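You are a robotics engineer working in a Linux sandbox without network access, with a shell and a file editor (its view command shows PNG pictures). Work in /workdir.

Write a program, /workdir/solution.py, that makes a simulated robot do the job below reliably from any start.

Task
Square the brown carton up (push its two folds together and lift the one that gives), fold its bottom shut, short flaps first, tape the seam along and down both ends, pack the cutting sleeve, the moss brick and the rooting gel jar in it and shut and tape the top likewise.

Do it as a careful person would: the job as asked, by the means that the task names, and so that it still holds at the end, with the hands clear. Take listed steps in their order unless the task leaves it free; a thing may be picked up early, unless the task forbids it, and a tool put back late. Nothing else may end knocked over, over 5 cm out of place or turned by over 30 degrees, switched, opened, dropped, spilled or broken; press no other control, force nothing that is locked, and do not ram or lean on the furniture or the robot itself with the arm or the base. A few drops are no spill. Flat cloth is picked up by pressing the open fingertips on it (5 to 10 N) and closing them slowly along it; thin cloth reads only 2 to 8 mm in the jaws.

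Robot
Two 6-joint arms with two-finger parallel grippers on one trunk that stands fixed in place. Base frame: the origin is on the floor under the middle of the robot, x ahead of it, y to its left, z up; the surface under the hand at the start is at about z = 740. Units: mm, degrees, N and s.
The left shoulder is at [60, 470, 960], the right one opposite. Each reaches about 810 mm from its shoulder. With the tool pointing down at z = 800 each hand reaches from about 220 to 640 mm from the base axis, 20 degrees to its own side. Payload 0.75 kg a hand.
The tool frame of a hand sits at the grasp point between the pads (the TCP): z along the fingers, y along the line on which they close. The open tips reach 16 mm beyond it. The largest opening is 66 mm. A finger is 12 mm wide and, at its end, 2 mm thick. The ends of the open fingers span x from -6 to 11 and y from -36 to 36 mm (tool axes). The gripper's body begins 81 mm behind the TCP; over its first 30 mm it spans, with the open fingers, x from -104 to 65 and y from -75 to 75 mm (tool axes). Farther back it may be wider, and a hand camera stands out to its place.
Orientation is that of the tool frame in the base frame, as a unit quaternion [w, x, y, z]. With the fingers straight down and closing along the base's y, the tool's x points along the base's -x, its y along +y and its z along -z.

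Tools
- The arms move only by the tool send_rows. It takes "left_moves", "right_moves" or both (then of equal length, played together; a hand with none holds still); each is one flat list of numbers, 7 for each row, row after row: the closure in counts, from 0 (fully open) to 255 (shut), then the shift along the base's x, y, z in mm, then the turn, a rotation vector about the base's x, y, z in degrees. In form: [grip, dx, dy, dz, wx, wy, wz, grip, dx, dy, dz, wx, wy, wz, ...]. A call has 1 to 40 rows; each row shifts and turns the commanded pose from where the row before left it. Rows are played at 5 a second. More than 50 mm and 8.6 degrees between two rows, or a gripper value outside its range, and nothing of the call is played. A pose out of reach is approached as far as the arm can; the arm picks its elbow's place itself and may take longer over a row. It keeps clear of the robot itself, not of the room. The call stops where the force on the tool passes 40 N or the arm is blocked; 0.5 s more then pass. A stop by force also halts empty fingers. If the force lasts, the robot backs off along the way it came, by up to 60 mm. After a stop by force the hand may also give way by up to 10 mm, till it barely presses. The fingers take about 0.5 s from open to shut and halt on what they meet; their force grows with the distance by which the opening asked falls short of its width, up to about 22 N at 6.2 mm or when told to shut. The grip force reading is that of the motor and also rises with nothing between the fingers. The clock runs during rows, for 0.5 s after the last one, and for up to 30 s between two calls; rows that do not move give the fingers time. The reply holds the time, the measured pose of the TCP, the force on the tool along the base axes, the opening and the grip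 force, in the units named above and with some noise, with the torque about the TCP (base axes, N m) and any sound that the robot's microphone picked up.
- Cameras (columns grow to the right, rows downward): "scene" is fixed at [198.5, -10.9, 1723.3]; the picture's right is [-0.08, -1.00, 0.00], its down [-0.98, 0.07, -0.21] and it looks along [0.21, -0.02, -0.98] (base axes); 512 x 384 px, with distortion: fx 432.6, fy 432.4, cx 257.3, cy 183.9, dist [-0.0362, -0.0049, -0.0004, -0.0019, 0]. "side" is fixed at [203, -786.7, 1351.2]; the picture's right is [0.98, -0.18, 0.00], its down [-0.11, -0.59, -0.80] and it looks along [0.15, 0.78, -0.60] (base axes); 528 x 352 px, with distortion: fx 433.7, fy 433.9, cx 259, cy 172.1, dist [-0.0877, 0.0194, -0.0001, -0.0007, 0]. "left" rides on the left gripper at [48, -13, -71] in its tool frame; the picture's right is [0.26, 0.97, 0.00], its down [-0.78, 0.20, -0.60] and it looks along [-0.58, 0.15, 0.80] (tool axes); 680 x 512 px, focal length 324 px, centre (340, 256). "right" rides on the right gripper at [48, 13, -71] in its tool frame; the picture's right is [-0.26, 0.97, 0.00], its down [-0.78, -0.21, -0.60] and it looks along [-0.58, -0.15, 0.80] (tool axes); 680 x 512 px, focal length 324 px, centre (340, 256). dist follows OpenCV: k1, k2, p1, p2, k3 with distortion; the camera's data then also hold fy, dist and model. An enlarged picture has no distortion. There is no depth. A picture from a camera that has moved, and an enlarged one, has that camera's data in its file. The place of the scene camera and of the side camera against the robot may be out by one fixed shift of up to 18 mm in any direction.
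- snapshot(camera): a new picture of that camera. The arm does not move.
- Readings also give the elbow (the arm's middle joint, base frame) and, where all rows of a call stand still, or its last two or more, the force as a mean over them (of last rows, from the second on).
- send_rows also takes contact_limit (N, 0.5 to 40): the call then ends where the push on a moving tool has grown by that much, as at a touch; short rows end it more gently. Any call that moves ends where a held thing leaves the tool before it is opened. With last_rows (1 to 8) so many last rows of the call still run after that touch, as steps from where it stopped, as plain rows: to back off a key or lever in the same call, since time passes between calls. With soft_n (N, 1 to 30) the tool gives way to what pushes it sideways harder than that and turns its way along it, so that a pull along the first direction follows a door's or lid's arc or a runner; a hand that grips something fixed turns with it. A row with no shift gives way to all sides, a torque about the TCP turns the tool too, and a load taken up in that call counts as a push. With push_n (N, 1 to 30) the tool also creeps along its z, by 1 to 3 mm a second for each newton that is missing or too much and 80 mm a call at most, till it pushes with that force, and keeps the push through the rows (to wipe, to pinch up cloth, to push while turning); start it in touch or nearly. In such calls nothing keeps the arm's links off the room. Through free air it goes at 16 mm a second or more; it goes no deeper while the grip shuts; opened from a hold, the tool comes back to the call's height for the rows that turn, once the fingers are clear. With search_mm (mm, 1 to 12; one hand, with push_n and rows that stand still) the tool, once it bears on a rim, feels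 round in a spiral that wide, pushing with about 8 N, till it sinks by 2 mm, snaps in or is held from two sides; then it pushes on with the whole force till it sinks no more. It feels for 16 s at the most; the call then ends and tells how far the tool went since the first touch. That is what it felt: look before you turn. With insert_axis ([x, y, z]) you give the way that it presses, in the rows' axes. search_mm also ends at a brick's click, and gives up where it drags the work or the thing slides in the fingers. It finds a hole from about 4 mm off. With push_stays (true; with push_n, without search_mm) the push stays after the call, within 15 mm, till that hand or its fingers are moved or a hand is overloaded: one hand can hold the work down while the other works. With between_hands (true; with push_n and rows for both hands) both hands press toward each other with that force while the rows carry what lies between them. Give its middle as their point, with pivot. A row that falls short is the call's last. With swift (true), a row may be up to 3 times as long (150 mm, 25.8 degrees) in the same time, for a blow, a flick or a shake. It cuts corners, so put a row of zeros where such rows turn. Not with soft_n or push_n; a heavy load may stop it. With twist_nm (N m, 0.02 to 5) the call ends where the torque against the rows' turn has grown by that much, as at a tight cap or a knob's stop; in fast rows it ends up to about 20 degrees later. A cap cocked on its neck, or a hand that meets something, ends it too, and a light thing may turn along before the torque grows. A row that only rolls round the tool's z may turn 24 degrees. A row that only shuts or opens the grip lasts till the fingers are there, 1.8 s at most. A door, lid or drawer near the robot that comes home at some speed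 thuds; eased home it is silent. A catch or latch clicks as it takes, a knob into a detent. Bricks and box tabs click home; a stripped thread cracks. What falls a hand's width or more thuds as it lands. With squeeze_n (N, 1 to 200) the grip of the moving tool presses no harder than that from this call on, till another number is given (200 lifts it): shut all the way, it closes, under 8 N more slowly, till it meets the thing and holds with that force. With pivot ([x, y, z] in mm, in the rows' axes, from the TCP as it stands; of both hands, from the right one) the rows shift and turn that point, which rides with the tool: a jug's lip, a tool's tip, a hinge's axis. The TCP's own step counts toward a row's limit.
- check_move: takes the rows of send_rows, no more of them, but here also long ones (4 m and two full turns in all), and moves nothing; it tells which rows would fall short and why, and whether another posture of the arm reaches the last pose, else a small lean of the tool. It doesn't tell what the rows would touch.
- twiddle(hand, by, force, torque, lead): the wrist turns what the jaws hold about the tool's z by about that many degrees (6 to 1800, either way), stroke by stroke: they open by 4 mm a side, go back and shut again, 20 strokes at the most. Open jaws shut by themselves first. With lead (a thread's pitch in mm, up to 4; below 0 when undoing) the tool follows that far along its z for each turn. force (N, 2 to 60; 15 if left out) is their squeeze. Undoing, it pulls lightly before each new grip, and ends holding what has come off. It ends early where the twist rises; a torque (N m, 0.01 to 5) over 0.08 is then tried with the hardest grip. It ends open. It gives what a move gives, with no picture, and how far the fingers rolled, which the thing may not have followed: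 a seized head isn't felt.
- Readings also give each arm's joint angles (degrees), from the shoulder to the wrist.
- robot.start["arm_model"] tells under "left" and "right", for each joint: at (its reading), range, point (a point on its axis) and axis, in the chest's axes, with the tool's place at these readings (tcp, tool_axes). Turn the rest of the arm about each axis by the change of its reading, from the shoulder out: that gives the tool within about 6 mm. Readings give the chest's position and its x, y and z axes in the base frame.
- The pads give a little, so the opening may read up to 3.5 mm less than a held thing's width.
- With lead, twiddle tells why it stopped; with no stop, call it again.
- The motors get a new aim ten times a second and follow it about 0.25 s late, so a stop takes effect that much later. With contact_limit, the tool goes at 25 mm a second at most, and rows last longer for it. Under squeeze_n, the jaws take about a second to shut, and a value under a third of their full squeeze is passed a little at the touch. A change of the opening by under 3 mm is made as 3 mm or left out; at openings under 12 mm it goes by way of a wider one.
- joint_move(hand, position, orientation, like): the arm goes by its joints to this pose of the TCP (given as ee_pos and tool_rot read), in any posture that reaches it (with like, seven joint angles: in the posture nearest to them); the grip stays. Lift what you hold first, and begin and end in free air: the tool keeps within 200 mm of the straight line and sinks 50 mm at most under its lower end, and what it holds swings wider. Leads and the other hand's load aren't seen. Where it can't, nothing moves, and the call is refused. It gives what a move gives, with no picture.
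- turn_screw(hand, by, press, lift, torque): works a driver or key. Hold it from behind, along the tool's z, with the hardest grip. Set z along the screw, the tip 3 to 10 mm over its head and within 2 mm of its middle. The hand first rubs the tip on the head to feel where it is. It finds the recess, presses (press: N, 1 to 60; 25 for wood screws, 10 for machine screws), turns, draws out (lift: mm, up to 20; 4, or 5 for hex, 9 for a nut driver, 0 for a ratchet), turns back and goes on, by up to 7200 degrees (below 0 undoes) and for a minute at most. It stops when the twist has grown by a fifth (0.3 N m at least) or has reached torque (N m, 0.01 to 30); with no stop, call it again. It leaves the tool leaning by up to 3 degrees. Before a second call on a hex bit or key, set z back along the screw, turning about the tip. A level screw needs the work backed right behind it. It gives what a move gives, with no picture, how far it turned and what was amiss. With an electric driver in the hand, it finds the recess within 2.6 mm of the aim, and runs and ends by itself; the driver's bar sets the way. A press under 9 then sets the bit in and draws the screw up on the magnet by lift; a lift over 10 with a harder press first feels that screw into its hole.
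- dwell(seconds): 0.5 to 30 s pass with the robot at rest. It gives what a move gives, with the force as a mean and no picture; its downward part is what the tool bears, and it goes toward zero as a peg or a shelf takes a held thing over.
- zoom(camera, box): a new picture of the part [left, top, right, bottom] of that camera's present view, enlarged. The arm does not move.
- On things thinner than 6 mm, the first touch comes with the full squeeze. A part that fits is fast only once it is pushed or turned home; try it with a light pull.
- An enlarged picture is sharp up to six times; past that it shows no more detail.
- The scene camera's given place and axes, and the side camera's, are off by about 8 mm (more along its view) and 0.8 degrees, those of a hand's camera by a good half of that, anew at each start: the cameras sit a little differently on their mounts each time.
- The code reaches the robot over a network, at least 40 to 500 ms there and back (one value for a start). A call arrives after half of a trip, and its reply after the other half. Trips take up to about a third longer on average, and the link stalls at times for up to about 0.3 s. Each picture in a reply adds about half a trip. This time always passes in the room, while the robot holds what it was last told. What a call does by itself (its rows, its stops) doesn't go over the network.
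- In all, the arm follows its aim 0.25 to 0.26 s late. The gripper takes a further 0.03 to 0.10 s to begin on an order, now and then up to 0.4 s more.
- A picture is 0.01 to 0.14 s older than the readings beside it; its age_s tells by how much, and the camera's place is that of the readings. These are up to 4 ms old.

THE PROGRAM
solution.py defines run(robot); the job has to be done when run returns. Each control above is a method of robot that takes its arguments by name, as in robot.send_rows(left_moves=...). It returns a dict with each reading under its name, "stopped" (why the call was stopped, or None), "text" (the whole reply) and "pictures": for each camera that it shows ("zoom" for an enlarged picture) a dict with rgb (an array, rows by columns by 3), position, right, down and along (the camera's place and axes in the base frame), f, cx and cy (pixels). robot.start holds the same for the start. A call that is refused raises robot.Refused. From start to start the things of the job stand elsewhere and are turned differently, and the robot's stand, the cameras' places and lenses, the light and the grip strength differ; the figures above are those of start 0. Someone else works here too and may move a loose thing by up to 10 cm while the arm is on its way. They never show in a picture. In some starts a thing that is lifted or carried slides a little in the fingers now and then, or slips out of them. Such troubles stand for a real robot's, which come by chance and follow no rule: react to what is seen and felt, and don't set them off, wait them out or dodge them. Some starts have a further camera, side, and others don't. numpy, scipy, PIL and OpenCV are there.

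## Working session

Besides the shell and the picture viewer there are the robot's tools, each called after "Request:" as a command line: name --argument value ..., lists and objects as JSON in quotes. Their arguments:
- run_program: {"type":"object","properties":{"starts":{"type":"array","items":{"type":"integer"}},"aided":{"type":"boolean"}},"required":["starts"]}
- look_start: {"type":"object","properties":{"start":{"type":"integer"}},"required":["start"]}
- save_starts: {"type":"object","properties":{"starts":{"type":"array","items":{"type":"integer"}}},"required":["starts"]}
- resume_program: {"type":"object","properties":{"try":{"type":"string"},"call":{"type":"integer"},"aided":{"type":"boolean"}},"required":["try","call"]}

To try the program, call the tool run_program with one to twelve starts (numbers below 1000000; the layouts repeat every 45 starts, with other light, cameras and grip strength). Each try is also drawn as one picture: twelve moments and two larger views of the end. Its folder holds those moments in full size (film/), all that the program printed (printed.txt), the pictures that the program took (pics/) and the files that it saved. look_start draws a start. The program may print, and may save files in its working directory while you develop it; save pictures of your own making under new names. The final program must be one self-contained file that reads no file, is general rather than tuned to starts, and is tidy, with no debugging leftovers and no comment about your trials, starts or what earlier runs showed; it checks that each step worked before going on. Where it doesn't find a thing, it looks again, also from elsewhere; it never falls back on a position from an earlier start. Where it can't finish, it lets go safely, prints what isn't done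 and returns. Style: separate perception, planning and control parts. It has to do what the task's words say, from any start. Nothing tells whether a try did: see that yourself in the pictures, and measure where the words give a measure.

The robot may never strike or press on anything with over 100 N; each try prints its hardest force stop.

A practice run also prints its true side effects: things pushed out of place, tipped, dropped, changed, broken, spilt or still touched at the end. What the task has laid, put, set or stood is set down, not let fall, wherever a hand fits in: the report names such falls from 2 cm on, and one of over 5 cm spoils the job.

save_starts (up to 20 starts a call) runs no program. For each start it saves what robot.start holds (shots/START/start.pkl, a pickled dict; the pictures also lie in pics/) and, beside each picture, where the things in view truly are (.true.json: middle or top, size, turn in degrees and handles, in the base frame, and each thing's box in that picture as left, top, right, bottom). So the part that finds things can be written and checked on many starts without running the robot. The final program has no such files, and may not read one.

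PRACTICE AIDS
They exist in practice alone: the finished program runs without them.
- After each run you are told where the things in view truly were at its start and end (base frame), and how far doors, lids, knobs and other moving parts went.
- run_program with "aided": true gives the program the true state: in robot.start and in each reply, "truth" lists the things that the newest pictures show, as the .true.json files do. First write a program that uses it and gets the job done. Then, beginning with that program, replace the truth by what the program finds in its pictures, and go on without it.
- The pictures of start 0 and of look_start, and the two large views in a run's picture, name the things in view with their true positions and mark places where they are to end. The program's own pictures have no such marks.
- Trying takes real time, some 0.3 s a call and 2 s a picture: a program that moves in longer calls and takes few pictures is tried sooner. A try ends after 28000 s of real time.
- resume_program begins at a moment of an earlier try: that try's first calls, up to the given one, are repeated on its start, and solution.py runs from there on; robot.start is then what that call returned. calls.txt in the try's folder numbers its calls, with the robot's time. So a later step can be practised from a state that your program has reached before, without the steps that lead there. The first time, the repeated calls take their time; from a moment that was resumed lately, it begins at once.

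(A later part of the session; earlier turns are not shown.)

```bash
cd /workdir; cat src/base1.py src/kin0.py src/dev0.py; cat mk.sh go.sh tools/dry.py
```

```text
import os, sys, json, pickle, math, time, re, numpy as np, cv2
from scipy.spatial.transform import Rotation as Rot
from scipy.optimize import least_squares
np.set_printoptions(precision=1, suppress=True, linewidth=200)
_log=None
def print(*a):
    global _log
    if os.path.exists('.link'):
        if _log is None: _log=open('log.txt','a',buffering=1)
        _log.write(' '.join(str(x) for x in a)+'\n')
    else: sys.stdout.write(' '.join(str(x) for x in a)+'\n')
def q2R(q): return Rot.from_quat([q[1],q[2],q[3],q[0]]).as_matrix()
def R2q(R):
    q=Rot.from_matrix(R).as_quat(); return [float(q[3]),float(q[0]),float(q[1]),float(q[2])]
def rv(v): return cv2.Rodrigues(np.radians(np.array(v,float)))[0]
def lg(R): return np.degrees(Rot.from_matrix(R).as_rotvec())
def V(*a): return np.array(a,float)
norm=np.linalg.norm
def unit(v):
    v=np.array(v,float); return v/norm(v)
def frame(z,x):
    z=unit(z); x=np.array(x,float); x=unit(x-z*(x@z)); return np.c_[x,np.cross(z,x),z]
def sind(a): return math.sin(math.radians(a))
def cosd(a): return math.cos(math.radians(a))
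DOWN=frame([0,0,-1],[-1,0,0])
H=('left','right')
def levers(h,q):
    p,R,e,w=fk(h,q); s=1 if h=='right' else -1
    B=Rz(s*q[0]); F=B@Ry(q[1]+q[2]); c=w+R[:,2]*100
    t=lambda ax,o,pt: (ax[1]*(pt[0]-o[0])-ax[0]*(pt[1]-o[1]))/400
    return np.array([0,t(B[:,1],SH[h],e*0.4+c*0.6),t(B[:,1],e,c*0.7+e*0.3),t(F[:,2]*s,w,c),t((F@Rz(s*q[3]))[:,1],w,c),0])
SAG=V(0,1.6,0.6,1.7,1.0,0)
def ikn(h,p,R,q0):
    a=ik(h,p,R)
    if a is None: return None
    b=ik(h,p,R,True)
    for q in (a,b): q[[3,5]]+=360*np.round((q0[[3,5]]-q[[3,5]])/360)
    return a if np.abs(a-q0).sum()<=np.abs(b-q0).sum() else b
class Bot:
    def __init__(s,robot):
        s.r=robot; s.last=robot.start; s.n=0; s.truth={}
        s.p={};s.R={};s.q={};s.s={};s.cp={};s.cR={};s.bp={};s.bR={}
        for h in H:
            s.p[h]=s.pos(h); s.R[h]=s.rot(h); s.q[h]=ikn(h,s.p[h],s.R[h],s.Q(h)); s.s[h]=np.zeros(6)
            s.cp[h],s.cR[h]=fk(h,s.q[h]-SAG*levers(h,s.q[h]))[:2]; s.bp[h]=np.zeros(3); s.bR[h]=np.eye(3)
        s.g={h:(0 if s.last[h+'_gripper_width']>64 else 255) for h in H}
        s.upd(s.last); s.base=0
        f=globals().get('RESUME')
        if f: s.__dict__.update(f); s.truth.update({t['name'].replace('brown carton ',''):t for t in s.last.get('truth',[])})
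    def save(s,tag):
        d={k:getattr(s,k) for k in ('p','R','q','s','cp','cR','bp','bR','g','truth')}; d['base']=s.base+s.n
        d['mem']=getattr(s,'mem',{})
        pickle.dump(d,open(f'st_{tag}.pkl','wb')); print('== saved',tag,'call',d['base'])
    def upd(s,r):
        for t in r.get('truth',[]): s.truth[t['name'].replace('brown carton ','')]=t
    def pos(s,h): return np.array(s.last[h+'_ee_pos'])
    def rot(s,h): return q2R(s.last[h+'_tool_rot'])
    def Q(s,h): return np.array(s.last[h+'_joint angles'])[[0,1,3,4,5,6]]
    def F(s,h): return np.array(s.last[h+'_wrist_force'])
    def W(s,h): return s.last[h+'_gripper_width']
    def err(s,h): return s.pos(h)-s.p[h]
    def aim(s,h,p,R):
        q=ikn(h,p+s.bp[h],R@s.bR[h],s.q[h])
        if q is None: raise RuntimeError(f'unreachable {h} {p}')
        if (q<QLO).any() or (q>QHI).any(): raise RuntimeError(f'limit {h} {p} {q}')
        s.s[h]=np.clip(s.s[h]+(q-s.q[h])/0.15,-1,1); s.q[h]=q
        T=levers(h,q); de=V(0.15,0.4+0.75*abs(T[1]),0.36,0.17,0.22,0.2)*0.95
        pc,Rc=fk(h,q-SAG*T+de*s.s[h])[:2]
        row=np.r_[pc-s.cp[h],lg(Rc@s.cR[h].T)]; s.cp[h],s.cR[h]=pc,Rc
        return row
    def path(s,left=None,right=None,step=30,rstep=6.5,hold=0,quiet=True,**kw):
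        W={h:w for h,w in zip(H,(left,right)) if w}
        N=max(len(w) for w in W.values()); rows={h:[] for h in W}; tr={h:[(s.cp[h],s.cR[h])] for h in W}
        for i in range(N):
            seg={}
            for h,w in W.items():
                e=list(w[min(i,len(w)-1)])+[None]*2
                p=s.p[h] if e[0] is None else np.array(e[0],float); R=s.R[h] if e[1] is None else e[1]; g=s.g[h] if e[2] is None else e[2]
                seg[h]=(s.p[h],s.R[h],p-s.p[h],lg(R@s.R[h].T),s.g[h],g); s.p[h],s.R[h],s.g[h]=p,R,g
            n=max([1]+[int(np.ceil(max(norm(e[2])/step,norm(e[3])/rstep)-1e-6)) for e in seg.values()])
            for k in range(1,n+1):
                rr={h:s.aim(h,p+d*k/n,rv(w*k/n)@R) for h,(p,R,d,w,g0,g) in seg.items()}
                m=max([1]+[int(np.ceil(max(norm(x[:3])/49,norm(x[3:])/8.5))) for x in rr.values()])
                for h in W:
                    g0,g=seg[h][4:]
                    if kw.get('ramp'): g=g0+(g-g0)*k/n
                    for j in range(m):
                        rows[h].append([g,*(rr[h]/m)]); a,b=tr[h][-1]; tr[h].append((a+rr[h][:3]/m,rv(rr[h][3:]/m)@b))
        kw.pop('ramp',None)
        for h in W: rows[h]+=[[s.g[h],0,0,0,0,0,0]]*hold; tr[h]+=[tr[h][-1]]*hold
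        n=len(rows[h])
        for i in range(0,n,40):
            r=s.r.send_rows(**{h+'_moves':[float(x) for row in rows[h][i:i+40] for x in row] for h in W},**kw); s.last=r; s.upd(r); s.n+=1
            if r['stopped']: break
        if not quiet or r['stopped']:
            for h in W: s.show(h)
        if r['stopped']:
            print('STOPPED',r['stopped'][:250])
            m=re.search(r'row (\d+)',r['stopped']); k=i+int(m.group(1)) if m else n
            for h in W:
                s.p[h],s.R[h]=s.pos(h),s.rot(h); s.q[h]=ikn(h,s.p[h],s.R[h],s.Q(h))
                if "row's line" in r['stopped']:
                    T=tr[h][max(0,k-7):k+1]
                    c=[(a[0]+(b[0]-a[0])*t,rv(lg(b[1]@a[1].T)*t)@a[1]) for a,b in zip(T,T[1:]) for t in np.linspace(0,1,11)]
                    s.cp[h],s.cR[h]=min(c,key=lambda e:norm(e[0]-s.p[h])+norm(lg(e[1]@s.R[h].T)))
                else: s.cp[h],s.cR[h]=s.p[h],s.R[h]
        for l in r['text'].splitlines():
            if re.search('sound|hear|micro',l): print('SOUND',l)
        return r
    def jump(s,h,p,R,flip=False):
        p=np.array(p,float); q=ik(h,p+s.bp[h],R@s.bR[h],flip); pc,Rc=fk(h,q-SAG*levers(h,q))[:2]
        if __name__!='dry':
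            s.last=s.r.joint_move(hand=h,position=[float(x) for x in pc],orientation=R2q(Rc),like=[float(x) for x in np.insert(q,2,0)]); s.upd(s.last); s.n+=1
        s.p[h],s.R[h],s.q[h],s.cp[h],s.cR[h]=p,R,q,pc,Rc; s.s[h]=np.zeros(6); s.show(h); print(s.Q(h),q)
    def show(s,h):
        print(f"[{s.base+s.n}]",h[0],'want',s.p[h],'err',s.err(h),'rot',lg(s.rot(h)@s.R[h].T),'F',s.F(h),'w',s.W(h))
    def go(s,h,p=None,R=None,g=None,**kw): return s.path(**{h:[(p,R,g)]},**kw)
    def by(s,h,d,**kw): return s.go(h,s.p[h]+d,**kw)
    def settle(s,*hs,n=2,tol=1.2):
        for i in range(n):
            W={}
            for h in hs:
                e=s.err(h); w=lg(s.rot(h).T@s.R[h])
                if norm(e)>tol or norm(w)>0.7: s.bp[h]=s.bp[h]-e; s.bR[h]=s.bR[h]@rv(w); W[h]=[(None,)]
            if not W: break
            s.path(**W)
    def snap(s,cam):
        r=s.r.snapshot(camera=cam); s.upd(r); s.n+=1; return r
    def zoom(s,cam,P,rad):
        r=zoomat(s.r,cam,P,rad); s.n+=1+(cam in H)
        if r: s.upd(r)
        return r
    def state(s):
        T={t['name'].replace('brown carton ',''):t for t in s.last.get('truth',[])}
        o=[]
        for n,t in sorted(T.items()):
            if 'now' in t and abs(t['now'])<0.5: pass
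            elif 'now' in t: o.append(''.join(w[0] if w not in('back','bottom') else w[:2] for w in n.split())+f"={t['now']:.0f}")
            elif n in('brown carton','red tape gun'): o.append(f"{n.split()[-1]}{[int(x) for x in t['centre']]} y{t['yaw']:.0f} t{t['tilt']:.0f}")
        print('   ',' '.join(o))
SH={'left':np.array([60.,470,960]),'right':np.array([60.,-470,960])}
L1=math.hypot(300,60); A1=math.degrees(math.atan2(60,300)); L2=300.; L3=199.8
QLO=np.array([-175,-104,2,-175,-105,-175.]); QHI=np.array([175,70,178,175,126,175.])
def Rz(a): c,s=cosd(a),sind(a); return np.array([[c,-s,0],[s,c,0],[0,0,1]])
def Ry(a): c,s=cosd(a),sind(a); return np.array([[c,0,s],[0,1,0],[-s,0,c]])
def Rx(a): c,s=cosd(a),sind(a); return np.array([[1,0,0],[0,c,-s],[0,s,c]])
def fk(h,q):
    s=1 if h=='right' else -1
    B=Rz(s*q[0]); e=SH[h]+(B@Ry(q[1]+A1))[:,2]*L1; F=B@Ry(q[1]+q[2]); w=e+F[:,2]*L2
    R=F@Rz(s*q[3])@Ry(q[4])@Rz(s*q[5])
    return w+R[:,2]*L3,R,e,w
def ik(h,p,R,flip=False):
    s=1 if h=='right' else -1
    w=np.array(p,float)-R[:,2]*L3-SH[h]; r=math.hypot(w[0],w[1]); d=math.hypot(r,w[2])
    c=(d*d-L1*L1-L2*L2)/(2*L1*L2)
    if c>1: return None
    el=math.acos(c); a=math.atan2(r,w[2])-math.atan2(L2*math.sin(el),L1+L2*math.cos(el))
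    q0=math.degrees(math.atan2(w[1],w[0])); q1=math.degrees(a)-A1; q2=math.degrees(el)+A1
    M=(Rz(q0)@Ry(q1+q2)).T@R
    b=math.acos(np.clip(M[2,2],-1,1)); a3=math.atan2(M[1,2],M[0,2]); a5=math.atan2(M[2,1],-M[2,0])
    if flip: b,a3,a5=-b,a3+math.pi,a5+math.pi
    wrap=lambda x:(math.degrees(x)+180)%360-180
    return np.array([s*q0,q1,q2,s*wrap(a3),math.degrees(b),s*wrap(a5)])
def proj(c,P):
    d=np.array(P,float)-c['position']; z=d@c['along']
    x=(d@c['right'])/z; y=(d@c['down'])/z
    if 'dist' in c:
        k=c['dist']; r2=x*x+y*y; s=1+k[0]*r2+k[1]*r2*r2
        x,y=x*s+2*k[2]*x*y+k[3]*(r2+2*x*x), y*s+k[2]*(r2+2*y*y)+2*k[3]*x*y
    return np.array([c['cx']+c['f']*x, c['cy']+c.get('fy',c['f'])*y]),z
def zoomat(robot,cam,P,rad):
    c=robot.start['pictures'][cam] if cam in ('scene','side') and cam in robot.start['pictures'] else robot.snapshot(camera=cam)['pictures'][cam]
    (u,v),z=proj(c,P); s=rad*c['f']/z
    H,W=c['rgb'].shape[:2]
    box=[max(0,u-s*W/H),max(0,v-s),min(W,u+s*W/H),min(H,v+s)]
    try: return robot.zoom(camera=cam,box=[int(x) for x in box])
    except Exception as e: print(e)
def camrot(h):
    sg=1 if h=='left' else -1
    return Rot.from_matrix(np.c_[[0.26*sg,0.97,0],[-0.78,0.2*sg,-0.6],[-0.58,0.15*sg,0.8]]).as_matrix(), V(48,-13*sg,-71)
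#!/bin/bash
# mk.sh exp.py [state.pkl]
cd /workdir; cat src/base1.py src/kin0.py src/dev0.py > tools/lib0.py; cat tools/lib0.py > solution.py
if [ -n "$2" ]; then python - "$2" >> solution.py <<'P'
import sys,base64
print("import base64\nRESUME=pickle.loads(base64.b64decode(%r))"%base64.b64encode(open(sys.argv[1],'rb').read()))
P
fi
cat "$1" >> solution.py
#!/bin/bash
# go.sh exp.py [state]
cd /workdir; cat exp/c1.py $1 > exp/x.py; ./mk.sh exp/x.py $2; python tools/dry.py
"""dry run of solution.py against a robot that goes exactly where it is wanted (reach/syntax check)"""
import sys,os,pickle,io,contextlib,numpy as np,traceback
os.chdir('/tmp'); G={'__name__':'dry'}; exec(open('/workdir/solution.py').read(),G)
st=pickle.load(open(f'/workdir/shots/{os.environ.get("ST",43)}/start.pkl','rb')); R=G.get('RESUME')
import json,glob
st['truth']=[t for f in glob.glob(f'/workdir/shots/{os.environ.get("ST",43)}/pics/*.true.json') for t in json.load(open(f))['things']]
B=[None]; oi=G['Bot'].__init__
def init(s,r): B[0]=s; oi(s,r)
G['Bot'].__init__=init
class Fake:
    class Refused(Exception): pass
    def __init__(s):
        s.start=dict(st); s.start['stopped']=None; s.start['text']=''
        if R: s.fill(s.start,R)
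    def fill(s,d,S):
        for h in ('left','right'):
            d[h+'_ee_pos']=list(S['p'][h]); d[h+'_tool_rot']=G['R2q'](S['R'][h]); d[h+'_joint angles']=list(np.insert(S['q'][h],2,0))
        d['truth']=[]; return d
    def any(s,**k): return s.fill(dict(s.start),B[0].__dict__)
    send_rows=snapshot=zoom=dwell=any
out=[]; G['print']=lambda *a: out.append(' '.join(map(str,a)))
try: G['run'](Fake()); print('dry ok')
except Exception: print('\n'.join(out[-2:])[:400]); print(''.join(traceback.format_exc().splitlines(True)[-9:]))
lim=[o for o in out if o.startswith('!!')]
if lim: print(len(lim),lim[0],lim[-1])
```

```bash
cd /workdir; cat exp/c1.py; cat src/see0.py
```

```text
def T(b,n,k='centre'): return np.array(b.truth[n][k])
SG={'left':1,'right':-1}
def box(b,end='bottom'):
    hn,hf=T(b,f'front {end} flap','pivot'),T(b,f'back {end} flap','pivot')
    K=Rz(b.truth['brown carton']['yaw'])
    if K[0,0]<0: K=K@Rz(180)
    return (hn+hf)/2,K
def ang(b,end='bottom'): return [b.truth[h+f' {end} flap']['now'] for h in ('front','back','left','right')],b.truth['brown carton']['centre'],b.truth['brown carton']['yaw']
def gunpose(b):
    t=b.truth['red tape gun']; c=np.array(t['centre']); d=unit(c-np.array(t['handles'][0])); y=b.rot('right')[:,1]
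    z=unit(np.cross(d,y)); G=np.c_[d,np.cross(z,d),z]@Rz(-9.7)
    return c+G@V(141,-50,0),G
def gun(b):
    p,G=gunpose(b); t=b.truth['red tape gun']; Rl=b.rot('right').T@G
    print('  roller',p,'xg',(G[:,0]*100).round(),'tilt',t['tilt'],'beta',round(math.degrees(math.atan2(Rl[2,0],Rl[0,0])),1),'in tool',b.rot('right').T@(p-b.pos('right')))
class Gun:
    def __init__(s,b,M,K):
        s.b,s.M,s.K=b,M,K; s.fix()
    def fix(s):
        if __name__=='dry': s.Rl=Ry(-82); s.pl=V(33,-35,238); return
        b=s.b; p,G=gunpose(b); s.Rl=b.rot('right').T@G; s.pl=b.rot('right').T@(p-b.pos('right'))
    def at(s,x,z,lean=0,y=0):
        G=s.K@Ry(-lean)@np.c_[[0,0,-1],[1,0,0],[0,-1,0]]; R=G@s.Rl.T
        return (s.M+s.K@V(x,y,z)-R@s.pl,R)
    def tell(s,*a):
        b=s.b; p,G=gunpose(b); print(*a,'roller',s.K.T@(p-s.M),'xg',(s.K.T@G[:,0]*100).round(),'err',b.err('right'),lg(b.rot('right')@b.R['right'].T),'F',b.F('right'),'w',b.W('right'),ang(b))
def pinch(M,K,up=0): return (M+K@V(0,-76,5+up),K@frame([0,0,-1],[-1,0,0]))
def carry(b,M1,psi,end='bottom'):
    M,K=box(b,end); y0=lg(K)[2]; M1=V(*M1,M[2])
    b.path(right=[pinch(M,K,105)+(0,)]); b.settle('right'); b.path(right=[pinch(M,K)],step=15); b.go('right',g=255,hold=2)
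    b.path(right=[pinch(M,K,18)]+[pinch(M+(M1-M)*t,Rz(y0+(psi-y0)*t),18) for t in (0.25,0.5,0.75,1)]+[pinch(M1,Rz(psi),-3)],step=12,rstep=4)
    b.go('right',g=0,hold=2); b.by('right',[0,0,105]); b.snap('scene'); b.state()
def vblock(b,end='bottom'):
    M,K=box(b,end)
    def vb(h,pitch,out,z):
        sg=SG[h]; R=K@frame([0,-sg*cosd(pitch),-sind(pitch)],[-1,0,0])
        return (M+K@V(0,sg*(78.5+out),z)-R@V(0,sg*33,16),R,0)
    b.path(**{h:[vb(h,30,70,110),vb(h,5,30,-15),vb(h,5,15,-15)] for h in H}); b.settle(*H)
    for pitch,out,z in ((5,0,-15),(15,-4,-15),(25,-5,-15),(35,-5,-17),(45,-4,-22),(50,-3,-35),(50,0,-50),(50,3,-62)):
        b.path(**{h:[vb(h,pitch,out,z)] for h in H},step=5,rstep=3); print(pitch,z,b.err('left'),b.err('right'),ang(b,end))
    b.path(**{h:[vb(h,50,3,-62)] for h in H},hold=25); print(ang(b,end))
    b.path(**{h:[vb(h,50,8,-20),vb(h,50,30,30),vb(h,50,40,80)] for h in H},step=10); b.snap('scene'); print(ang(b,end))
def boxK(b,end='bottom',near=90):
    M,K=box(b,end); a=lg(K)[2]; a+=180*round((near-a)/180); return M,Rz(a),a
def point(az,pitch):
    d=V(cosd(az),sind(az),0); return frame(d*cosd(pitch)-V(0,0,sind(pitch)),-d*sind(pitch)-V(0,0,cosd(pitch)))
def stroke(b,M,a0,a1,half,M1,pre=8,z=-40,lift=70,yawk=0.5):
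    def pose(h,C,a,out,up=0):
        n=V(-sind(a),cosd(a),0)*SG[h]; R=Rz(a*yawk)@Rx(-40*SG[h])@DOWN
        return (C+n*(half+out)+V(0,0,z+up)-R@V(0,0,16),R,255)
    b.path(**{h:[pose(h,M,a0,35,lift),pose(h,M,a0,25)] for h in H}); b.settle(*H)
    b.path(**{h:[pose(h,M,a0,3),pose(h,M,a0,-pre,0),pose(h,M,a0,-pre,22)] for h in H},step=6)
    b.path(**{h:[pose(h,M+(M1-M)*u,a0+(a1-a0)*u,-pre,22) for u in np.linspace(0,1,9)[1:]] for h in H},step=8,rstep=3); print('turned',b.truth['brown carton'])
    b.path(**{h:[pose(h,M1,a1,-pre,0),pose(h,M1,a1,25),pose(h,M1,a1,35,lift)] for h in H},step=10); b.snap('scene'); print(boxK(b)[::2])
def turn(b,end='bottom'):
    M,K,a=boxK(b,end); M1=V(360,-50,M[2]); dry=__name__=='dry'
    stroke(b,M,a-90,45,113.5,M1)
    M,K,a=boxK(b,end,near=-45)
    if dry: M,a=M1,-45
    stroke(b,M,a,45,78.5,M1)
    M,K,a=boxK(b,end,near=45)
    if dry: M,a=M1,45
    stroke(b,M,a-90,0,113.5,M1)
def strip(b,end='bottom'):
    M,K,a=boxK(b,end); g=Gun(b,M,K); roll=roller(b,g,end)
    b.path(right=[g.at(-180,20,22,-80),g.at(-100,45,22),g.at(-20,40,22)],step=15); b.settle('right'); g.fix()
    roll((5,30,22),(5,3,22),(-100,3,22),(-122,3,22))
    roll((-135,10,30),(-138,0,60),(-138,-15,96)); g.fix()
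    roll((-138,-15,96),(-115,-15,96),(-115,-5,96),(-115,6,96))
    roll((-138,6,96),(-138,-15,96),(-115,-15,96),(-115,-30,92),(-115,-45,88))
    roll((-140,-45,88),(-170,-30,88),(-200,-30,88),(-230,-30,88))
    b.path(right=[g.at(-200,-10,80,-110)],step=15); b.zoom('right',M+K@V(-113,0,-30),130)
def fetch(b):
    t=b.truth['red tape gun']; G=Rz(t['yaw']); p0=np.array(t['centre'])+G@V(-75,-17,11); y=t['yaw']
    b.go('right',[380,-400,1020],DOWN,0); b.path(right=[(p0+[0,0,150],G@DOWN),(p0+[0,0,70],)]); b.settle('right'); b.go('right',p0,step=15)
    b.go('right',g=255,hold=4)
    b.path(right=[(p0+G@V(216*(1-cosd(a))*0.8,0,216*sind(a)),) for a in (10,20,30,40,50,60,75)],step=15); gun(b)
    b.go('right',[480,-540,1090],step=15,hold=3); gun(b)
    b.go('right',[480,-500,1090],Ry(-29)@DOWN,rstep=3,hold=3); gun(b); b.go('right',R=Ry(-8)@DOWN,rstep=3,hold=2); gun(b)
    b.mem=dict(p0=p0,y=y)
def shut(b,M,K,end='bottom',x=75,tilt=45):
    R=K@Rz(180)@Ry(-tilt)@DOWN
    tip=lambda z,g=0:(M+K@V(x,0,z)-R@V(0,0,16),R,g)
    b.path(left=[tip(110),tip(70)]); b.settle('left')
    for z,g in ((40,0),(25,30),(10,60),(-5,90),(-15,90)):
        b.path(left=[tip(z,g)],step=5,ramp=True); print(z,b.err('left'),b.W('left'),ang(b,end))
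def putback(b):
    p0,y=b.mem['p0'],b.mem['y']; G=Rz(y)
    arc=lambda a,t=0:(p0+G@V(216*(1-cosd(a))*0.9,0,216*sind(a)-14*sind(t))-G@Ry(-t)@DOWN@V(0,0,14)+V(0,0,-14),G@Ry(-t)@DOWN)
    b.go('right',[480,-500,1090],G@Ry(-29)@DOWN,step=15); gun(b)
    b.path(right=[(arc(68,29)[0]+[0,0,40],arc(68,29)[1])]+[arc(a,a*0.4) for a in (68,60,45,30,15,0)],step=12); gun(b); b.show('right')
    b.go('right',g=0,hold=2); b.by('right',[0,0,120]); b.state()

def roller(b,g,end='bottom'):
    def roll(*L,**k):
        for x,z,l in L:
            b.path(right=[g.at(x,z,l)],step=4,rstep=2,**k); K=g.K
            p,G=gunpose(b); m,_,_=boxK(b,end); print(x,z,l,'roller',K.T@(p-m),'lean',round(math.degrees(math.atan2((K.T@G)[0,0],-G[2,0]))),'err',K.T@b.err('right'),'L',K.T@b.err('left'),'w',b.W('right'),'box',K.T@(m-g.M),ang(b,end)[0][:2])
    return roll
CARD=3.5
def white_of(rgb):
    L=np.log(cv2.blur(rgb,(5,5))[::4,::4].reshape(-1,3).astype(np.float32)+4); u,v=L[:,0]-L[:,1],L[:,1]-L[:,2]
    ok=(L[:,1]>np.log(70))&(np.abs(u)<0.2)&(np.abs(v)<0.2)&(u+v<0.3)
    Hh,eu,ev=np.histogram2d(u[ok],v[ok],bins=40,range=[[-.2,.2]]*2); Hh=cv2.GaussianBlur(Hh,(0,0),1.2); i,j=np.unravel_index(Hh.argmax(),Hh.shape)
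    m=ok&(np.hypot(u-eu[i]-.005,v-ev[j]-.005)<0.03); return np.median(L[m],0)
def tone(L): return L[...,0]-L[...,1],L[...,1]-L[...,2],L[...,1]
def is_card(L):
    u,v,l=tone(L); return (u>0.08)&(v>0.09)&(v<2.4*u)&(u<0.55)&(u<1.25*v)&(l>-1.7)
class Pic:
    def __init__(s,d,white):
        s.rgb=d['rgb']; s.f=d['f']; s.o=V(d['cx']-0.5,d['cy']-0.5)
        U,_,W=np.linalg.svd(np.c_[d['right'],d['down'],d['along']]); s.R=U@W; s.c=np.array(d['position'],float); s.white=white.astype(np.float32)
        s.img=cv2.GaussianBlur(s.rgb.astype(np.float32),(0,0),0.7); s.h,s.w=s.rgb.shape[:2]
    def project(s,P,pose=None):
        c,R=pose or (s.c,s.R); q=(P-c)@R; return s.o+s.f*q[...,:2]/np.maximum(q[...,2:],1)
    def at(s,uv):
        uv=uv.astype(np.float32); return cv2.remap(s.img,uv[...,0],uv[...,1],cv2.INTER_LINEAR,borderMode=cv2.BORDER_REPLICATE)
    def log(s,a): return np.log(a+4)-s.white
    def inside(s,uv,m=2): return (uv[...,0]>m)&(uv[...,0]<s.w-1-m)&(uv[...,1]>m)&(uv[...,1]<s.h-1-m)
def carton(theta,bottom=(0,0,0,0),top=(0,0,0,0)):
    d=V(cosd(theta),0,sind(theta))*150; A=V(-110,0,0)-d/2; Q=[A,A+V(220,0,0),A+V(220,0,0)+d,A+d]; Y=V(0,1,0); out=[]
    for i in range(4):
        a,b=Q[i],Q[(i+1)%4]; x=unit(b-a); n=np.cross(x,Y); L=norm(b-a)/2; h=(50.5,47)[i%2]; m=(a+b)/2
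        out.append((m-n*CARD/2,np.c_[x,Y,n],V(L,h,CARD/2)))
        for sg,al in ((-1,bottom[i]),(1,top[i])):
            y=Y*sg*cosd(al)+n*sind(al); k=n*cosd(al)-Y*sg*sind(al)
            out.append((m+Y*sg*h+y*38-k*CARD/2,np.c_[x,y,k],V(L-3,38,CARD/2)))
    return [np.array(e) for e in zip(*out)]
def placed(B,p,R): return [B[0]@R.T+p,R@B[1],B[2]]
def hits(B,c,P):
    o=np.einsum('bi,bij->bj',c-B[0],B[1])[:,None]; d=np.einsum('ni,bij->bnj',P-c,B[1]); d=np.where(np.abs(d)<1e-9,1e-9,d); h=B[2][:,None]
    a,b=(-h-o)/d,(h-o)/d; near=np.minimum(a,b).max(2); far=np.maximum(a,b).min(2)
    return np.where((near<far)&(far>0),near,np.inf).min(0)
def locate(B,k,l): return B[0][k]+np.einsum('nij,nj->ni',B[1][k],l*B[2][k])
def face_edges(B,pic,gap=7):
    K,Lc,Tn,Nn=[],[],[],[]
    for k in range(len(B[0])):
        side=np.sign((pic.c-B[0][k])@B[1][k][:,2])
        for a in (0,1):
            n=max(2,int(2*B[2][k][a]/gap)); t=(np.arange(n)+0.5)/n*2-1
            for sg in (-1,1):
                l=np.zeros((n,3)); l[:,a]=t; l[:,1-a]=sg; l[:,2]=side
                K+=[k]*n; Lc.append(l); Tn+=[B[1][k][:,a]]*n; Nn+=[B[1][k][:,1-a]*sg]*n
    K,Lc,Tn,Nn=np.array(K),np.vstack(Lc),np.array(Tn),np.array(Nn); P=locate(B,K,Lc); uv=pic.project(P)
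    t=pic.project(P+Tn)-uv; t/=norm(t,axis=1)[:,None]+1e-9; n=np.c_[t[:,1],-t[:,0]]; w=((pic.project(P+Nn)-uv)*n).sum(1); n*=np.sign(w)[:,None]
    dist=norm(P-pic.c,axis=1); px=dist/pic.f
    ok=pic.inside(uv)&((P-pic.c)@pic.R[:,2]>30)&(np.abs(w)*px>0.2)&((1-hits(B,pic.c,P-Nn*0.3))*dist<0.8)&((1-hits(B,pic.c,P-Nn*5))*dist<0.8)
    beyond=(hits(B,pic.c,P+Nn*1.5)-1)*dist
    ok&=np.abs(beyond)>0.4
    ray=lambda q:pic.c+np.c_[(q-pic.o)/pic.f,np.ones(len(q))]@pic.R.T
    rim=np.isinf(hits(B,pic.c,ray(uv+n*(9/px)[:,None])))&np.isinf(hits(B,pic.c,ray(uv+n*(18/px)[:,None])))
    return dict(k=K[ok],l=Lc[ok],uv=uv[ok],n=n[ok],rim=rim[ok])
def profile(pic,uv,n,ks):
    t=np.c_[n[:,1],-n[:,0]]; q=uv[:,None]+n[:,None]*ks[None,:,None]
    return sum(pic.at(q+t[:,None]*j) for j in (-1.5,0,1.5))/3,pic.inside(q,1)
def pick(E,ok,off):
    E={k:v[ok] for k,v in E.items()}; E['uv']=E['uv']+E['n']*off[ok,None]; E['off']=off[ok]; return E
def find_rim(pic,E,r):
    ks=np.arange(-r-6,r+7.); I,ins=profile(pic,E['uv'],E['n'],ks); L=pic.log(I); card=is_card(L)&ins; u,v,l=tone(L); grey=~is_card(L)&(l>-0.9)&ins&(np.hypot(u,v)<0.2)
    m=len(ks)-12; S=lambda a,i:a[:,6+i:6+i+m]
    good=(S(card,-6)&S(card,-3)&S(card,0)&~S(card,1)&(S(grey,5)|S(grey,6)|S(grey,3)))
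    cost=np.where(good,np.abs(ks[6:-6]),1e9); j=cost.argmin(1)
    return pick(E,good.any(1)&E['rim'],ks[6:-6][j]+0.5)
def find_edges(pic,E,r):
    ks=np.arange(-r-3,r+3.1,0.5); I,ins=profile(pic,E['uv'],E['n'],ks); L=pic.log(I); m=len(ks)-12; S=lambda a,i:a[:,6+i:6+i+m]
    D=(I[:,2:]-I[:,:-2])/(I[:,:6].mean((1,2))[:,None,None]+10); mean=D.mean(2); g=np.pad(np.sqrt(mean**2+4*((D-mean[...,None])**2).mean(2)),((0,0),(1,1)))
    peak=(S(g,0)>=S(g,-1))&(S(g,0)>S(g,1))&(S(g,0)>0.035)&(S(g,0)>0.35*S(g,0).max(1)[:,None])
    j=peak.argmax(1)+6; i=np.arange(len(j)); a,b,c=g[i,j-1],g[i,j],g[i,j+1]
    off=ks[j]+0.25*(a-c)/np.minimum(a-2*b+c,-1e-9)
    return pick(E,peak.any(1)&ins.all(1)&is_card(L)[i,j-5]&(L[:,-1,1]>-1.9),off)
def draw(pic,Es,name=None):
    im=pic.rgb[:,:,::-1].copy()
    for E,col in Es:
        for u in E: cv2.circle(im,(int(u[0]*16+.5),int(u[1]*16+.5)),12,col,-1,cv2.LINE_AA,4)
    if name: cv2.imwrite(name,im)
    return im
```

```bash
cd /workdir; for i in 9 10 11 12 15 39 36 40; do echo "--- e$i"; cat exp/e$i.py; done
```

```text
--- e9
def run(robot):
    b=Bot(robot); b.state()
    RL=frame([0,-sind(25),-cosd(25)],[-1,0,0]); RR=frame([0,sind(25),-cosd(25)],[-1,0,0])
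    R={'left':RL,'right':RR}; T={'left':V(0,33,16),'right':V(0,-33,16)}
    def pr(h,tip,RR=None): return V(*tip)-(R[h] if RR is None else RR)@T[h]
    def tip(h): return b.pos(h)+b.rot(h)@T[h]
    def th(): return b.truth['left wall']['now']
    b.path(left=[(pr('left',[430,-25,900]),RL,0)],right=[(pr('right',[430,-413,900]),RR,0)],quiet=False)
    b.settle('left','right'); b.show('left'); b.show('right')
    b.path(left=[(pr('left',[430,-28,760]),RL)],right=[(pr('right',[430,-413,760]),RR,0)],quiet=False)
    b.settle('left','right'); b.show('left'); b.show('right')
    b.snap('scene')
    b.path(left=[(pr('left',[430,-28,730]),RL)],right=[(pr('right',[430,-413,747]),RR,0)],step=5,quiet=False)
    print('tips',tip('left'),tip('right'))
    b.path(left=[(b.p['left']+[0,-4,0],)],right=[(b.p['right']+[0,20,0],)],step=4)
    print('touch',tip('left'),tip('right'),b.F('left'),b.F('right')); b.state()
    b.go('right',b.p['right']+[0,2,30],step=8)
    for i in range(6):
        print('tips',tip('left'),tip('right'),b.F('left'),b.F('right')); b.state()
        if th()>4: break
        b.path(right=[(b.p['right']+[0,6,0],)],step=4)
    else: return
    b.show('left'); b.show('right')
    b.save('open')
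    b.snap('left'); b.snap('right'); b.snap('side')
--- e10
def run(robot):
    b=Bot(robot); b.state()
    T={'left':V(0,33,16),'right':V(0,-33,16)}
    RR=b.R['right']
    def tip(h): return b.pos(h)+b.rot(h)@T[h]
    def th(): return b.truth['left wall']['now']
    tl=b.p['left']+b.R['left']@T['left']
    c=np.array(b.truth['brown carton']['centre']); B=V(c[0],c[1]-110,743.5); A=B+[0,220,0]
    def C(a): return B+V(0,-150*cosd(a),150*sind(a))
    def goal(a,pre): return C(a)+unit(A-C(a))*pre+[0,-4,2]-RR@T['right']
    b.go('right',goal(15,24),step=5); b.state()
    RL=frame([0,-sind(43),-cosd(43)],[-1,0,0])
    W=[]
    for t in np.linspace(0,1,9)[1:]:
        R=frame([0,-sind(25+18*t),-cosd(25+18*t)],[-1,0,0]); W.append((tl-R@V(0,33*(1-t),16),R,255*t))
    b.path(left=W,step=4,ramp=True); T['left']=V(0,0,16)
    print(tip('left')); b.show('left'); b.state()
    for a,pre in ((22,25),(30,25),(40,22),(55,20),(70,18),(80,18),(90,18)):
        b.go('right',goal(a,pre),step=8); print(a,th(),'tip',tip('right')-C(th()),'err',b.err('right'),b.F('right'),'L',tip('left'),b.F('left')); b.state()
    b.save('up')
    b.zoom('scene',[430,-150,800],200); b.snap('side')
    for a,pre in ((90,10),(85,5),(80,0),(70,0),(60,0),(50,0),(40,0)):
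        b.go('right',goal(a,pre),step=8); print(a,th(),'tip',tip('right')-C(th()),'err',b.err('right'),b.F('right'))
    b.by('right',[0,-30,60]); b.state()
    for i in range(2): b.last=robot.dwell(seconds=10); b.state()
    b.zoom('scene',[430,-150,800],200)
--- e11
def run(robot):
    b=Bot(robot); b.state()
    T={'left':V(0,0,16),'right':V(0,-33,16)}
    RR=b.R['right']
    def tip(h): return b.pos(h)+b.rot(h)@T[h]
    def th(): return b.truth['left wall']['now']
    c=np.array(b.truth['brown carton']['centre']); B=V(c[0]-6,c[1]-110,743.5); A=B+[0,220,0]
    def C(a): return B+V(0,-150*cosd(a),150*sind(a))
    def goal(a,pre): return C(a)+unit(A-C(a))*pre+[0,-4,2]-RR@T['right']
    b.path(left=[(b.p['left']+[0,0,70],),(b.p['left']+[0,100,220],)]); b.state()
    # near finger on top wall
    T['right']=V(0,33,16)
    R2=DOWN
    tp=b.p['right']+RR@V(0,-33,16)
    b.go('right',tp-Rx(-25)@RR@V(0,-33,16)+[0,0,-8],Rx(-25)@RR,step=8,rstep=3); b.state(); b.show('right')
    b.snap('scene')
    RR=b.R['right']; off=b.pos('right')-C(th()); print(off)
    for a in (100,110,120,130,140,150):
        b.go('right',C(a)+off+[0,0,-8],step=8); print(a,th(),'tip',b.pos('right')-C(th())-off,'err',b.err('right'),b.F('right')); b.state()
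    b.snap('scene')
    for a in (140,130,120,110,100,90,80):
        b.go('right',C(a)+off+[0,0,3],step=8); print(a,th(),'tip',b.pos('right')-C(th())-off,'err',b.err('right'),b.F('right'))
    b.by('right',[0,-30,60]); b.state()
    for i in range(2): b.last=robot.dwell(seconds=20); b.n+=1; b.state()
    b.save('sq')
    b.zoom('scene',[430,-150,800],200)
--- e12
def T(b,n,k='centre'): return np.array(b.truth[n][k])
SG={'left':1,'right':-1}
def run(robot):
    b=Bot(robot); b.snap('scene'); b.state()
    c=T(b,'back wall'); ax=unit(T(b,'back top flap')-T(b,'back bottom flap')); F0=frame([0,0,1],ax)
    def pose(F,M,back=0):
        R=F@frame([1,0,0],[0,-1,0]); return (M+F@V(-50+10-16-back,0,0),R)
    p,R=pose(F0,c,95); print(ik('right',p,R),ik('right',p,R@Rz(180)))
    b.path(right=[(p+[0,-60,170],Ry(-45)@DOWN,0),(p+[0,0,70],R),(p,R)],left=[([350,200,1020],DOWN,0)],quiet=False); b.settle('right')
    b.go('right',*pose(F0,c),step=15); b.settle('right')
    b.go('right',g=255,hold=3,quiet=False); b.state(); b.snap('scene')
    F1=Ry(90); M1=V(370+76,-100,740+127); w=lg(F1@F0.T); W=[]
    for t in np.linspace(0,1,11):
        F=rv(w*t)@F0; M=c+(M1-c)*t
        low=min((M+F@V(x,0,z))[2] for z in (-154,0) for x in (-127,127)); M[2]+=max(0,765-low)
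        W.append(pose(F,M))
    b.path(right=W,step=20,quiet=False); b.state(); b.snap('scene'); b.settle('right')
    b.go('right',*pose(F1,M1+[0,0,-2]),step=6,quiet=False); b.state()
    b.go('right',g=0,hold=3)
    b.go('right',b.p['right']+[-10,-10,105],Ry(-15)@b.R['right']); b.go('right',[370,-260,1060],DOWN); b.snap('scene'); b.state()
    b.save('stand'); b.snap('side')
    for n in b.truth:
        if 'flap' in n: print(n,b.truth[n].get('centre'),b.truth[n].get('pivot'))
    hinge={h:T(b,h+' bottom flap','pivot') for h in H}
    def tipw(h,s,z,g=0):
        R=Ry(-15)@DOWN; sg=SG[h]
        return (hinge[h]+V(20,-sg*s,z)-R@V(0,-sg*33*(1-g/255),16),R,g)
    b.path(**{h:[tipw(h,-35,110),tipw(h,-25,55)] for h in H},quiet=False); b.settle(*H)
    for s,z in ((0,55),(25,48),(42,22),(42,0),(40,-15),(35,-25),(33,-33)):
        b.path(**{h:[tipw(h,s,z)] for h in H},step=8); print(s,z,b.err('left'),b.err('right')); b.state()
    b.snap('scene'); b.snap('side')
    b.path(**{h:[tipw(h,40,0),tipw(h,45,60),tipw(h,-20,130)] for h in H},step=12); b.state()
    b.snap('scene'); b.save('short')
--- e15
def T(b,n,k='centre'): return np.array(b.truth[n][k])
SG={'left':1,'right':-1}
def run(robot):
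    b=Bot(robot); b.snap('scene'); b.state()
    def box():
        hn,hf=T(b,'front bottom flap','pivot'),T(b,'back bottom flap','pivot')
        return (hn+hf)/2,Rz(b.truth['brown carton']['yaw']+90)
    M,K=box()
    def ang(): return [b.truth[h+' bottom flap']['now'] for h in ('front','back','left','right')],b.truth['brown carton']['centre'],b.truth['brown carton']['yaw']
    hinge={h:T(b,h+' bottom flap','pivot') for h in H}
    def tipw(h,s,z,g=0):
        R=K@Ry(-15)@DOWN; sg=SG[h]
        return (hinge[h]+K@V(20,-sg*s,z)-R@V(0,-sg*33*(1-g/255),16),R,g)
    b.path(**{h:[tipw(h,40,60),tipw(h,40,0),tipw(h,35,-35)] for h in H},step=12); print(ang())
    b.path(**{h:[tipw(h,12,-35,190)] for h in H},step=3,ramp=True); print(ang(),b.W('left'),b.W('right'))
    b.path(**{h:[tipw(h,35,-35,0),tipw(h,40,0),tipw(h,40,60),tipw(h,-20,130)] for h in H},step=10,ramp=True); print(ang())
    b.go('left',[330,230,1050],DOWN)
    M,K=box()
    def pinch(M,K,up=0): return (M+K@V(76,0,5+up),K@frame([0,0,-1],[0,-1,0]))
    b.path(right=[pinch(M,K,105)]); b.settle('right'); b.path(right=[pinch(M,K)],step=15); b.go('right',g=255,hold=2)
    M1=V(400,-100,M[2]); y0=b.truth['brown carton']['yaw']+90
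    b.path(right=[pinch(M,K,18)]+[pinch(M+(M1-M)*t,Rz(y0+(-90-y0)*t),18) for t in (0.25,0.5,0.75,1)]+[pinch(M1,Rz(-90),-3)],step=12,rstep=4,quiet=False)
    b.go('right',g=0,hold=2); b.by('right',[0,0,105]); b.snap('scene'); b.state(); b.save('turned')
    M,K=box(); K=K@Rz(90)
    def vb(h,pitch,out,z):
        sg=SG[h]; R=K@frame([0,-sg*cosd(pitch),-sind(pitch)],[-1,0,0])
        return (M+K@V(0,sg*(78.5+out),z)-R@V(0,sg*33,16),R,0)
    b.path(**{h:[vb(h,30,90,90),vb(h,5,30,-15),vb(h,5,15,-15)] for h in H},quiet=False); b.settle(*H)
    for pitch,out,z in ((5,0,-15),(15,-5,-15),(25,-7,-15),(35,-7,-17),(45,-7,-22),(50,-6,-30),(50,-4,-40),(50,-3,-50),(50,-3,-58)):
        b.path(**{h:[vb(h,pitch,out,z)] for h in H},step=5,rstep=3); print(pitch,z,b.err('left'),b.err('right'),ang())
        if pitch==35: b.snap('scene')
    b.snap('scene'); b.snap('left'); b.save('long')
--- e39
def run(robot):
    b=Bot(robot); b.snap('scene'); b.state(); M,K,a=boxK(b,'top'); A=Rz(a-90); print(M,a)
    for n in b.truth:
        if 'flap' in n: print(n,b.truth[n].get('pivot'),b.truth[n].get('size'))
    print({k:v for k,v in b.truth.items() if 'flap' not in k and 'wall' not in k})
    def tipw(h,s,z,g=0):
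        R=A@Ry(-15)@DOWN; sg=SG[h]
        return (M+A@V(0,sg*(110-s),z-3.5)-R@V(0,-sg*33*(1-g/255),16),R,g)
    an=lambda:ang(b,'top')
    b.path(**{h:[tipw(h,-45,130),tipw(h,-35,110),tipw(h,-25,55)] for h in H}); b.settle(*H)
    for s,z in ((0,55),(25,48),(42,22),(42,0),(40,-15),(35,-25),(33,-33)):
        b.path(**{h:[tipw(h,s,z)] for h in H},step=8); print(s,z,b.err('left'),b.err('right'),an())
    for t in (0,30,30,60,120,240):
        for i in range(t//30): b.last=robot.dwell(seconds=30); b.n+=1
        b.snap('scene'); print('held',t,an())
        b.path(**{h:[tipw(h,40,0),tipw(h,45,45)] for h in H},step=12); print('  rest',an())
        if t==240: break
        b.path(**{h:[tipw(h,42,0),tipw(h,35,-25),tipw(h,33,-33)] for h in H},step=12)
    for i in range(3):
        b.last=robot.dwell(seconds=30); b.n+=1; b.snap('scene'); print('later',an())
--- e36
def flip(b):
    M,K,a=boxK(b); A=Rz(a-90); C0=M+[0,0,-80]; C1=V(370,-60,905); C2=V(370,-60,821)
    def pose(h,C,A,th,out,tilt):
        sg=SG[h]; R=A@Ry(th)@Rx(-tilt*sg)@DOWN if th<=90 else A@Rx(sg*(90-tilt))@Ry(th)@Rx(-90*sg)@DOWN
        return (C+A@V(0,sg*(113.5+out),0)-R@V(0,0,16),R,255)
    def tell(*x):
        t=b.truth['brown carton']; print(*x,t['centre'],t['yaw'],t['tilt'],b.truth['back wall']['centre'],'err',*[b.err(h) for h in H],'F',*[b.F(h) for h in H],b.Q('left')[3:],b.Q('right')[3:])
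    I=np.eye(3)
    b.path(**{h:[pose(h,C0+[0,0,120],A,0,45,45),pose(h,C0,A,0,25,55)] for h in H}); b.settle(*H)
    b.path(**{h:[pose(h,C0,A,0,-8,55)] for h in H},step=6); tell('clamp')
    b.path(**{h:[pose(h,C0+[0,0,25],A,0,-8,60),pose(h,C1,I,0,-8,90)] for h in H},step=8,rstep=4); tell('up')
    for th in range(30,181,30):
        b.path(**{h:[pose(h,C1,I,t,-8,90) for t in (th-20,th-10,th)] for h in H},rstep=5); tell(th)
        if th==90: b.snap('scene')
    b.path(**{h:[pose(h,C2+[0,0,30],I,180,-8,60)] for h in H},step=8,rstep=4); tell('low')
    b.path(**{h:[pose(h,C2,I,180,-8,60)] for h in H},step=6); tell('down'); b.snap('scene')
    b.path(**{h:[pose(h,C2,I,180,30,60),pose(h,C2+[0,0,150],I,180,70,60)] for h in H},step=12)
    b.path(**{h:[pose(h,C2+[0,0,170],I,t,80,90) for t in (180,135,90,45,0)]+[pose(h,C2+[0,0,200],I,0,100,0)] for h in H})
    b.snap('scene'); tell('off'); b.state()
def run(robot):
    b=Bot(robot); b.snap('scene'); b.state()
    M,K,a=boxK(b); shut(b,M,K,x=85,tilt=40); fetch(b)
    strip(b); putback(b); b.by('left',[0,30,80],step=10); b.go('right',[400,-380,1020]); b.snap('scene'); b.state(); b.save('taped')
    flip(b); b.save('flipped')
--- e40
def run(robot):
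    b=Bot(robot); t=b.truth['brown carton'] if b.truth else None
    G=Rz(t['yaw']); C=np.array(t['centre'])+G@V(75,0,5); rng=np.random.default_rng(1); data=[]
    for h in H:
        o=H[1-H.index(h)]; b.go(o,[330,SG[o]*430,1100],DOWN,0)
        Rc,pc=camrot(h); P=[]
        while len(P)<34:
            az,tl,ro=rng.uniform(-180,180),rng.uniform(0,85),rng.uniform(-110,110)
            R=rv(V(cosd(az),sind(az),0)*tl)@Rz(ro)@DOWN; A=R@Rc
            d=A@unit([rng.uniform(-.35,.35),rng.uniform(-.5,-.1),1]); cam=C-d*rng.uniform(260,430); p=cam-R@pc
            q=ik(h,p,R)
            if q is None or d[2]>-0.55 or p[2]<880 or p[0]<220 or p[0]>560 or (q<QLO+12).any() or (q>QHI-12).any() or q[4]<28 or q[2]<30 or abs(q[3])>130: continue
            w=fk(h,q)[3]
            if w[2]<930 or w[0]<190 or w[0]>540: continue
            P.append((q,p,R))
        q=b.q[h]
        while P:
            i=int(np.argmin([np.abs(x[0]-q).sum() for x in P])); q1,p,R=P.pop(i)
            n=int(np.abs(q1-q).max()/8)+1; W=[fk(h,q+(q1-q)*k/n)[:2] for k in range(1,n+1)]
            W=[(V(p[0],p[1],max(p[2],870)),R) for p,R in W]
            b.path(**{h:W},hold=1); q=q1; r=b.snap(h)
            data.append(dict(h=h,pic=r['pictures'][h],read={k:v for k,v in b.last.items() if k.startswith(h)},s=b.s[h].copy(),q=b.q[h].copy(),snap={k:v for k,v in r.items() if k not in('pictures',)}))
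        q1=ik(h,[330,SG[h]*300,1080],DOWN); n=int(np.abs(q1-q).max()/8)+1; b.path(**{h:[fk(h,q+(q1-q)*k/n)[:2] for k in range(1,n+1)]})
    b.go('right',[330,-430,1100],DOWN,0); z=b.zoom('scene',C,230)
    pickle.dump(dict(data=data,start=robot.start,zoom=z),open('cal.pkl','wb'))
```

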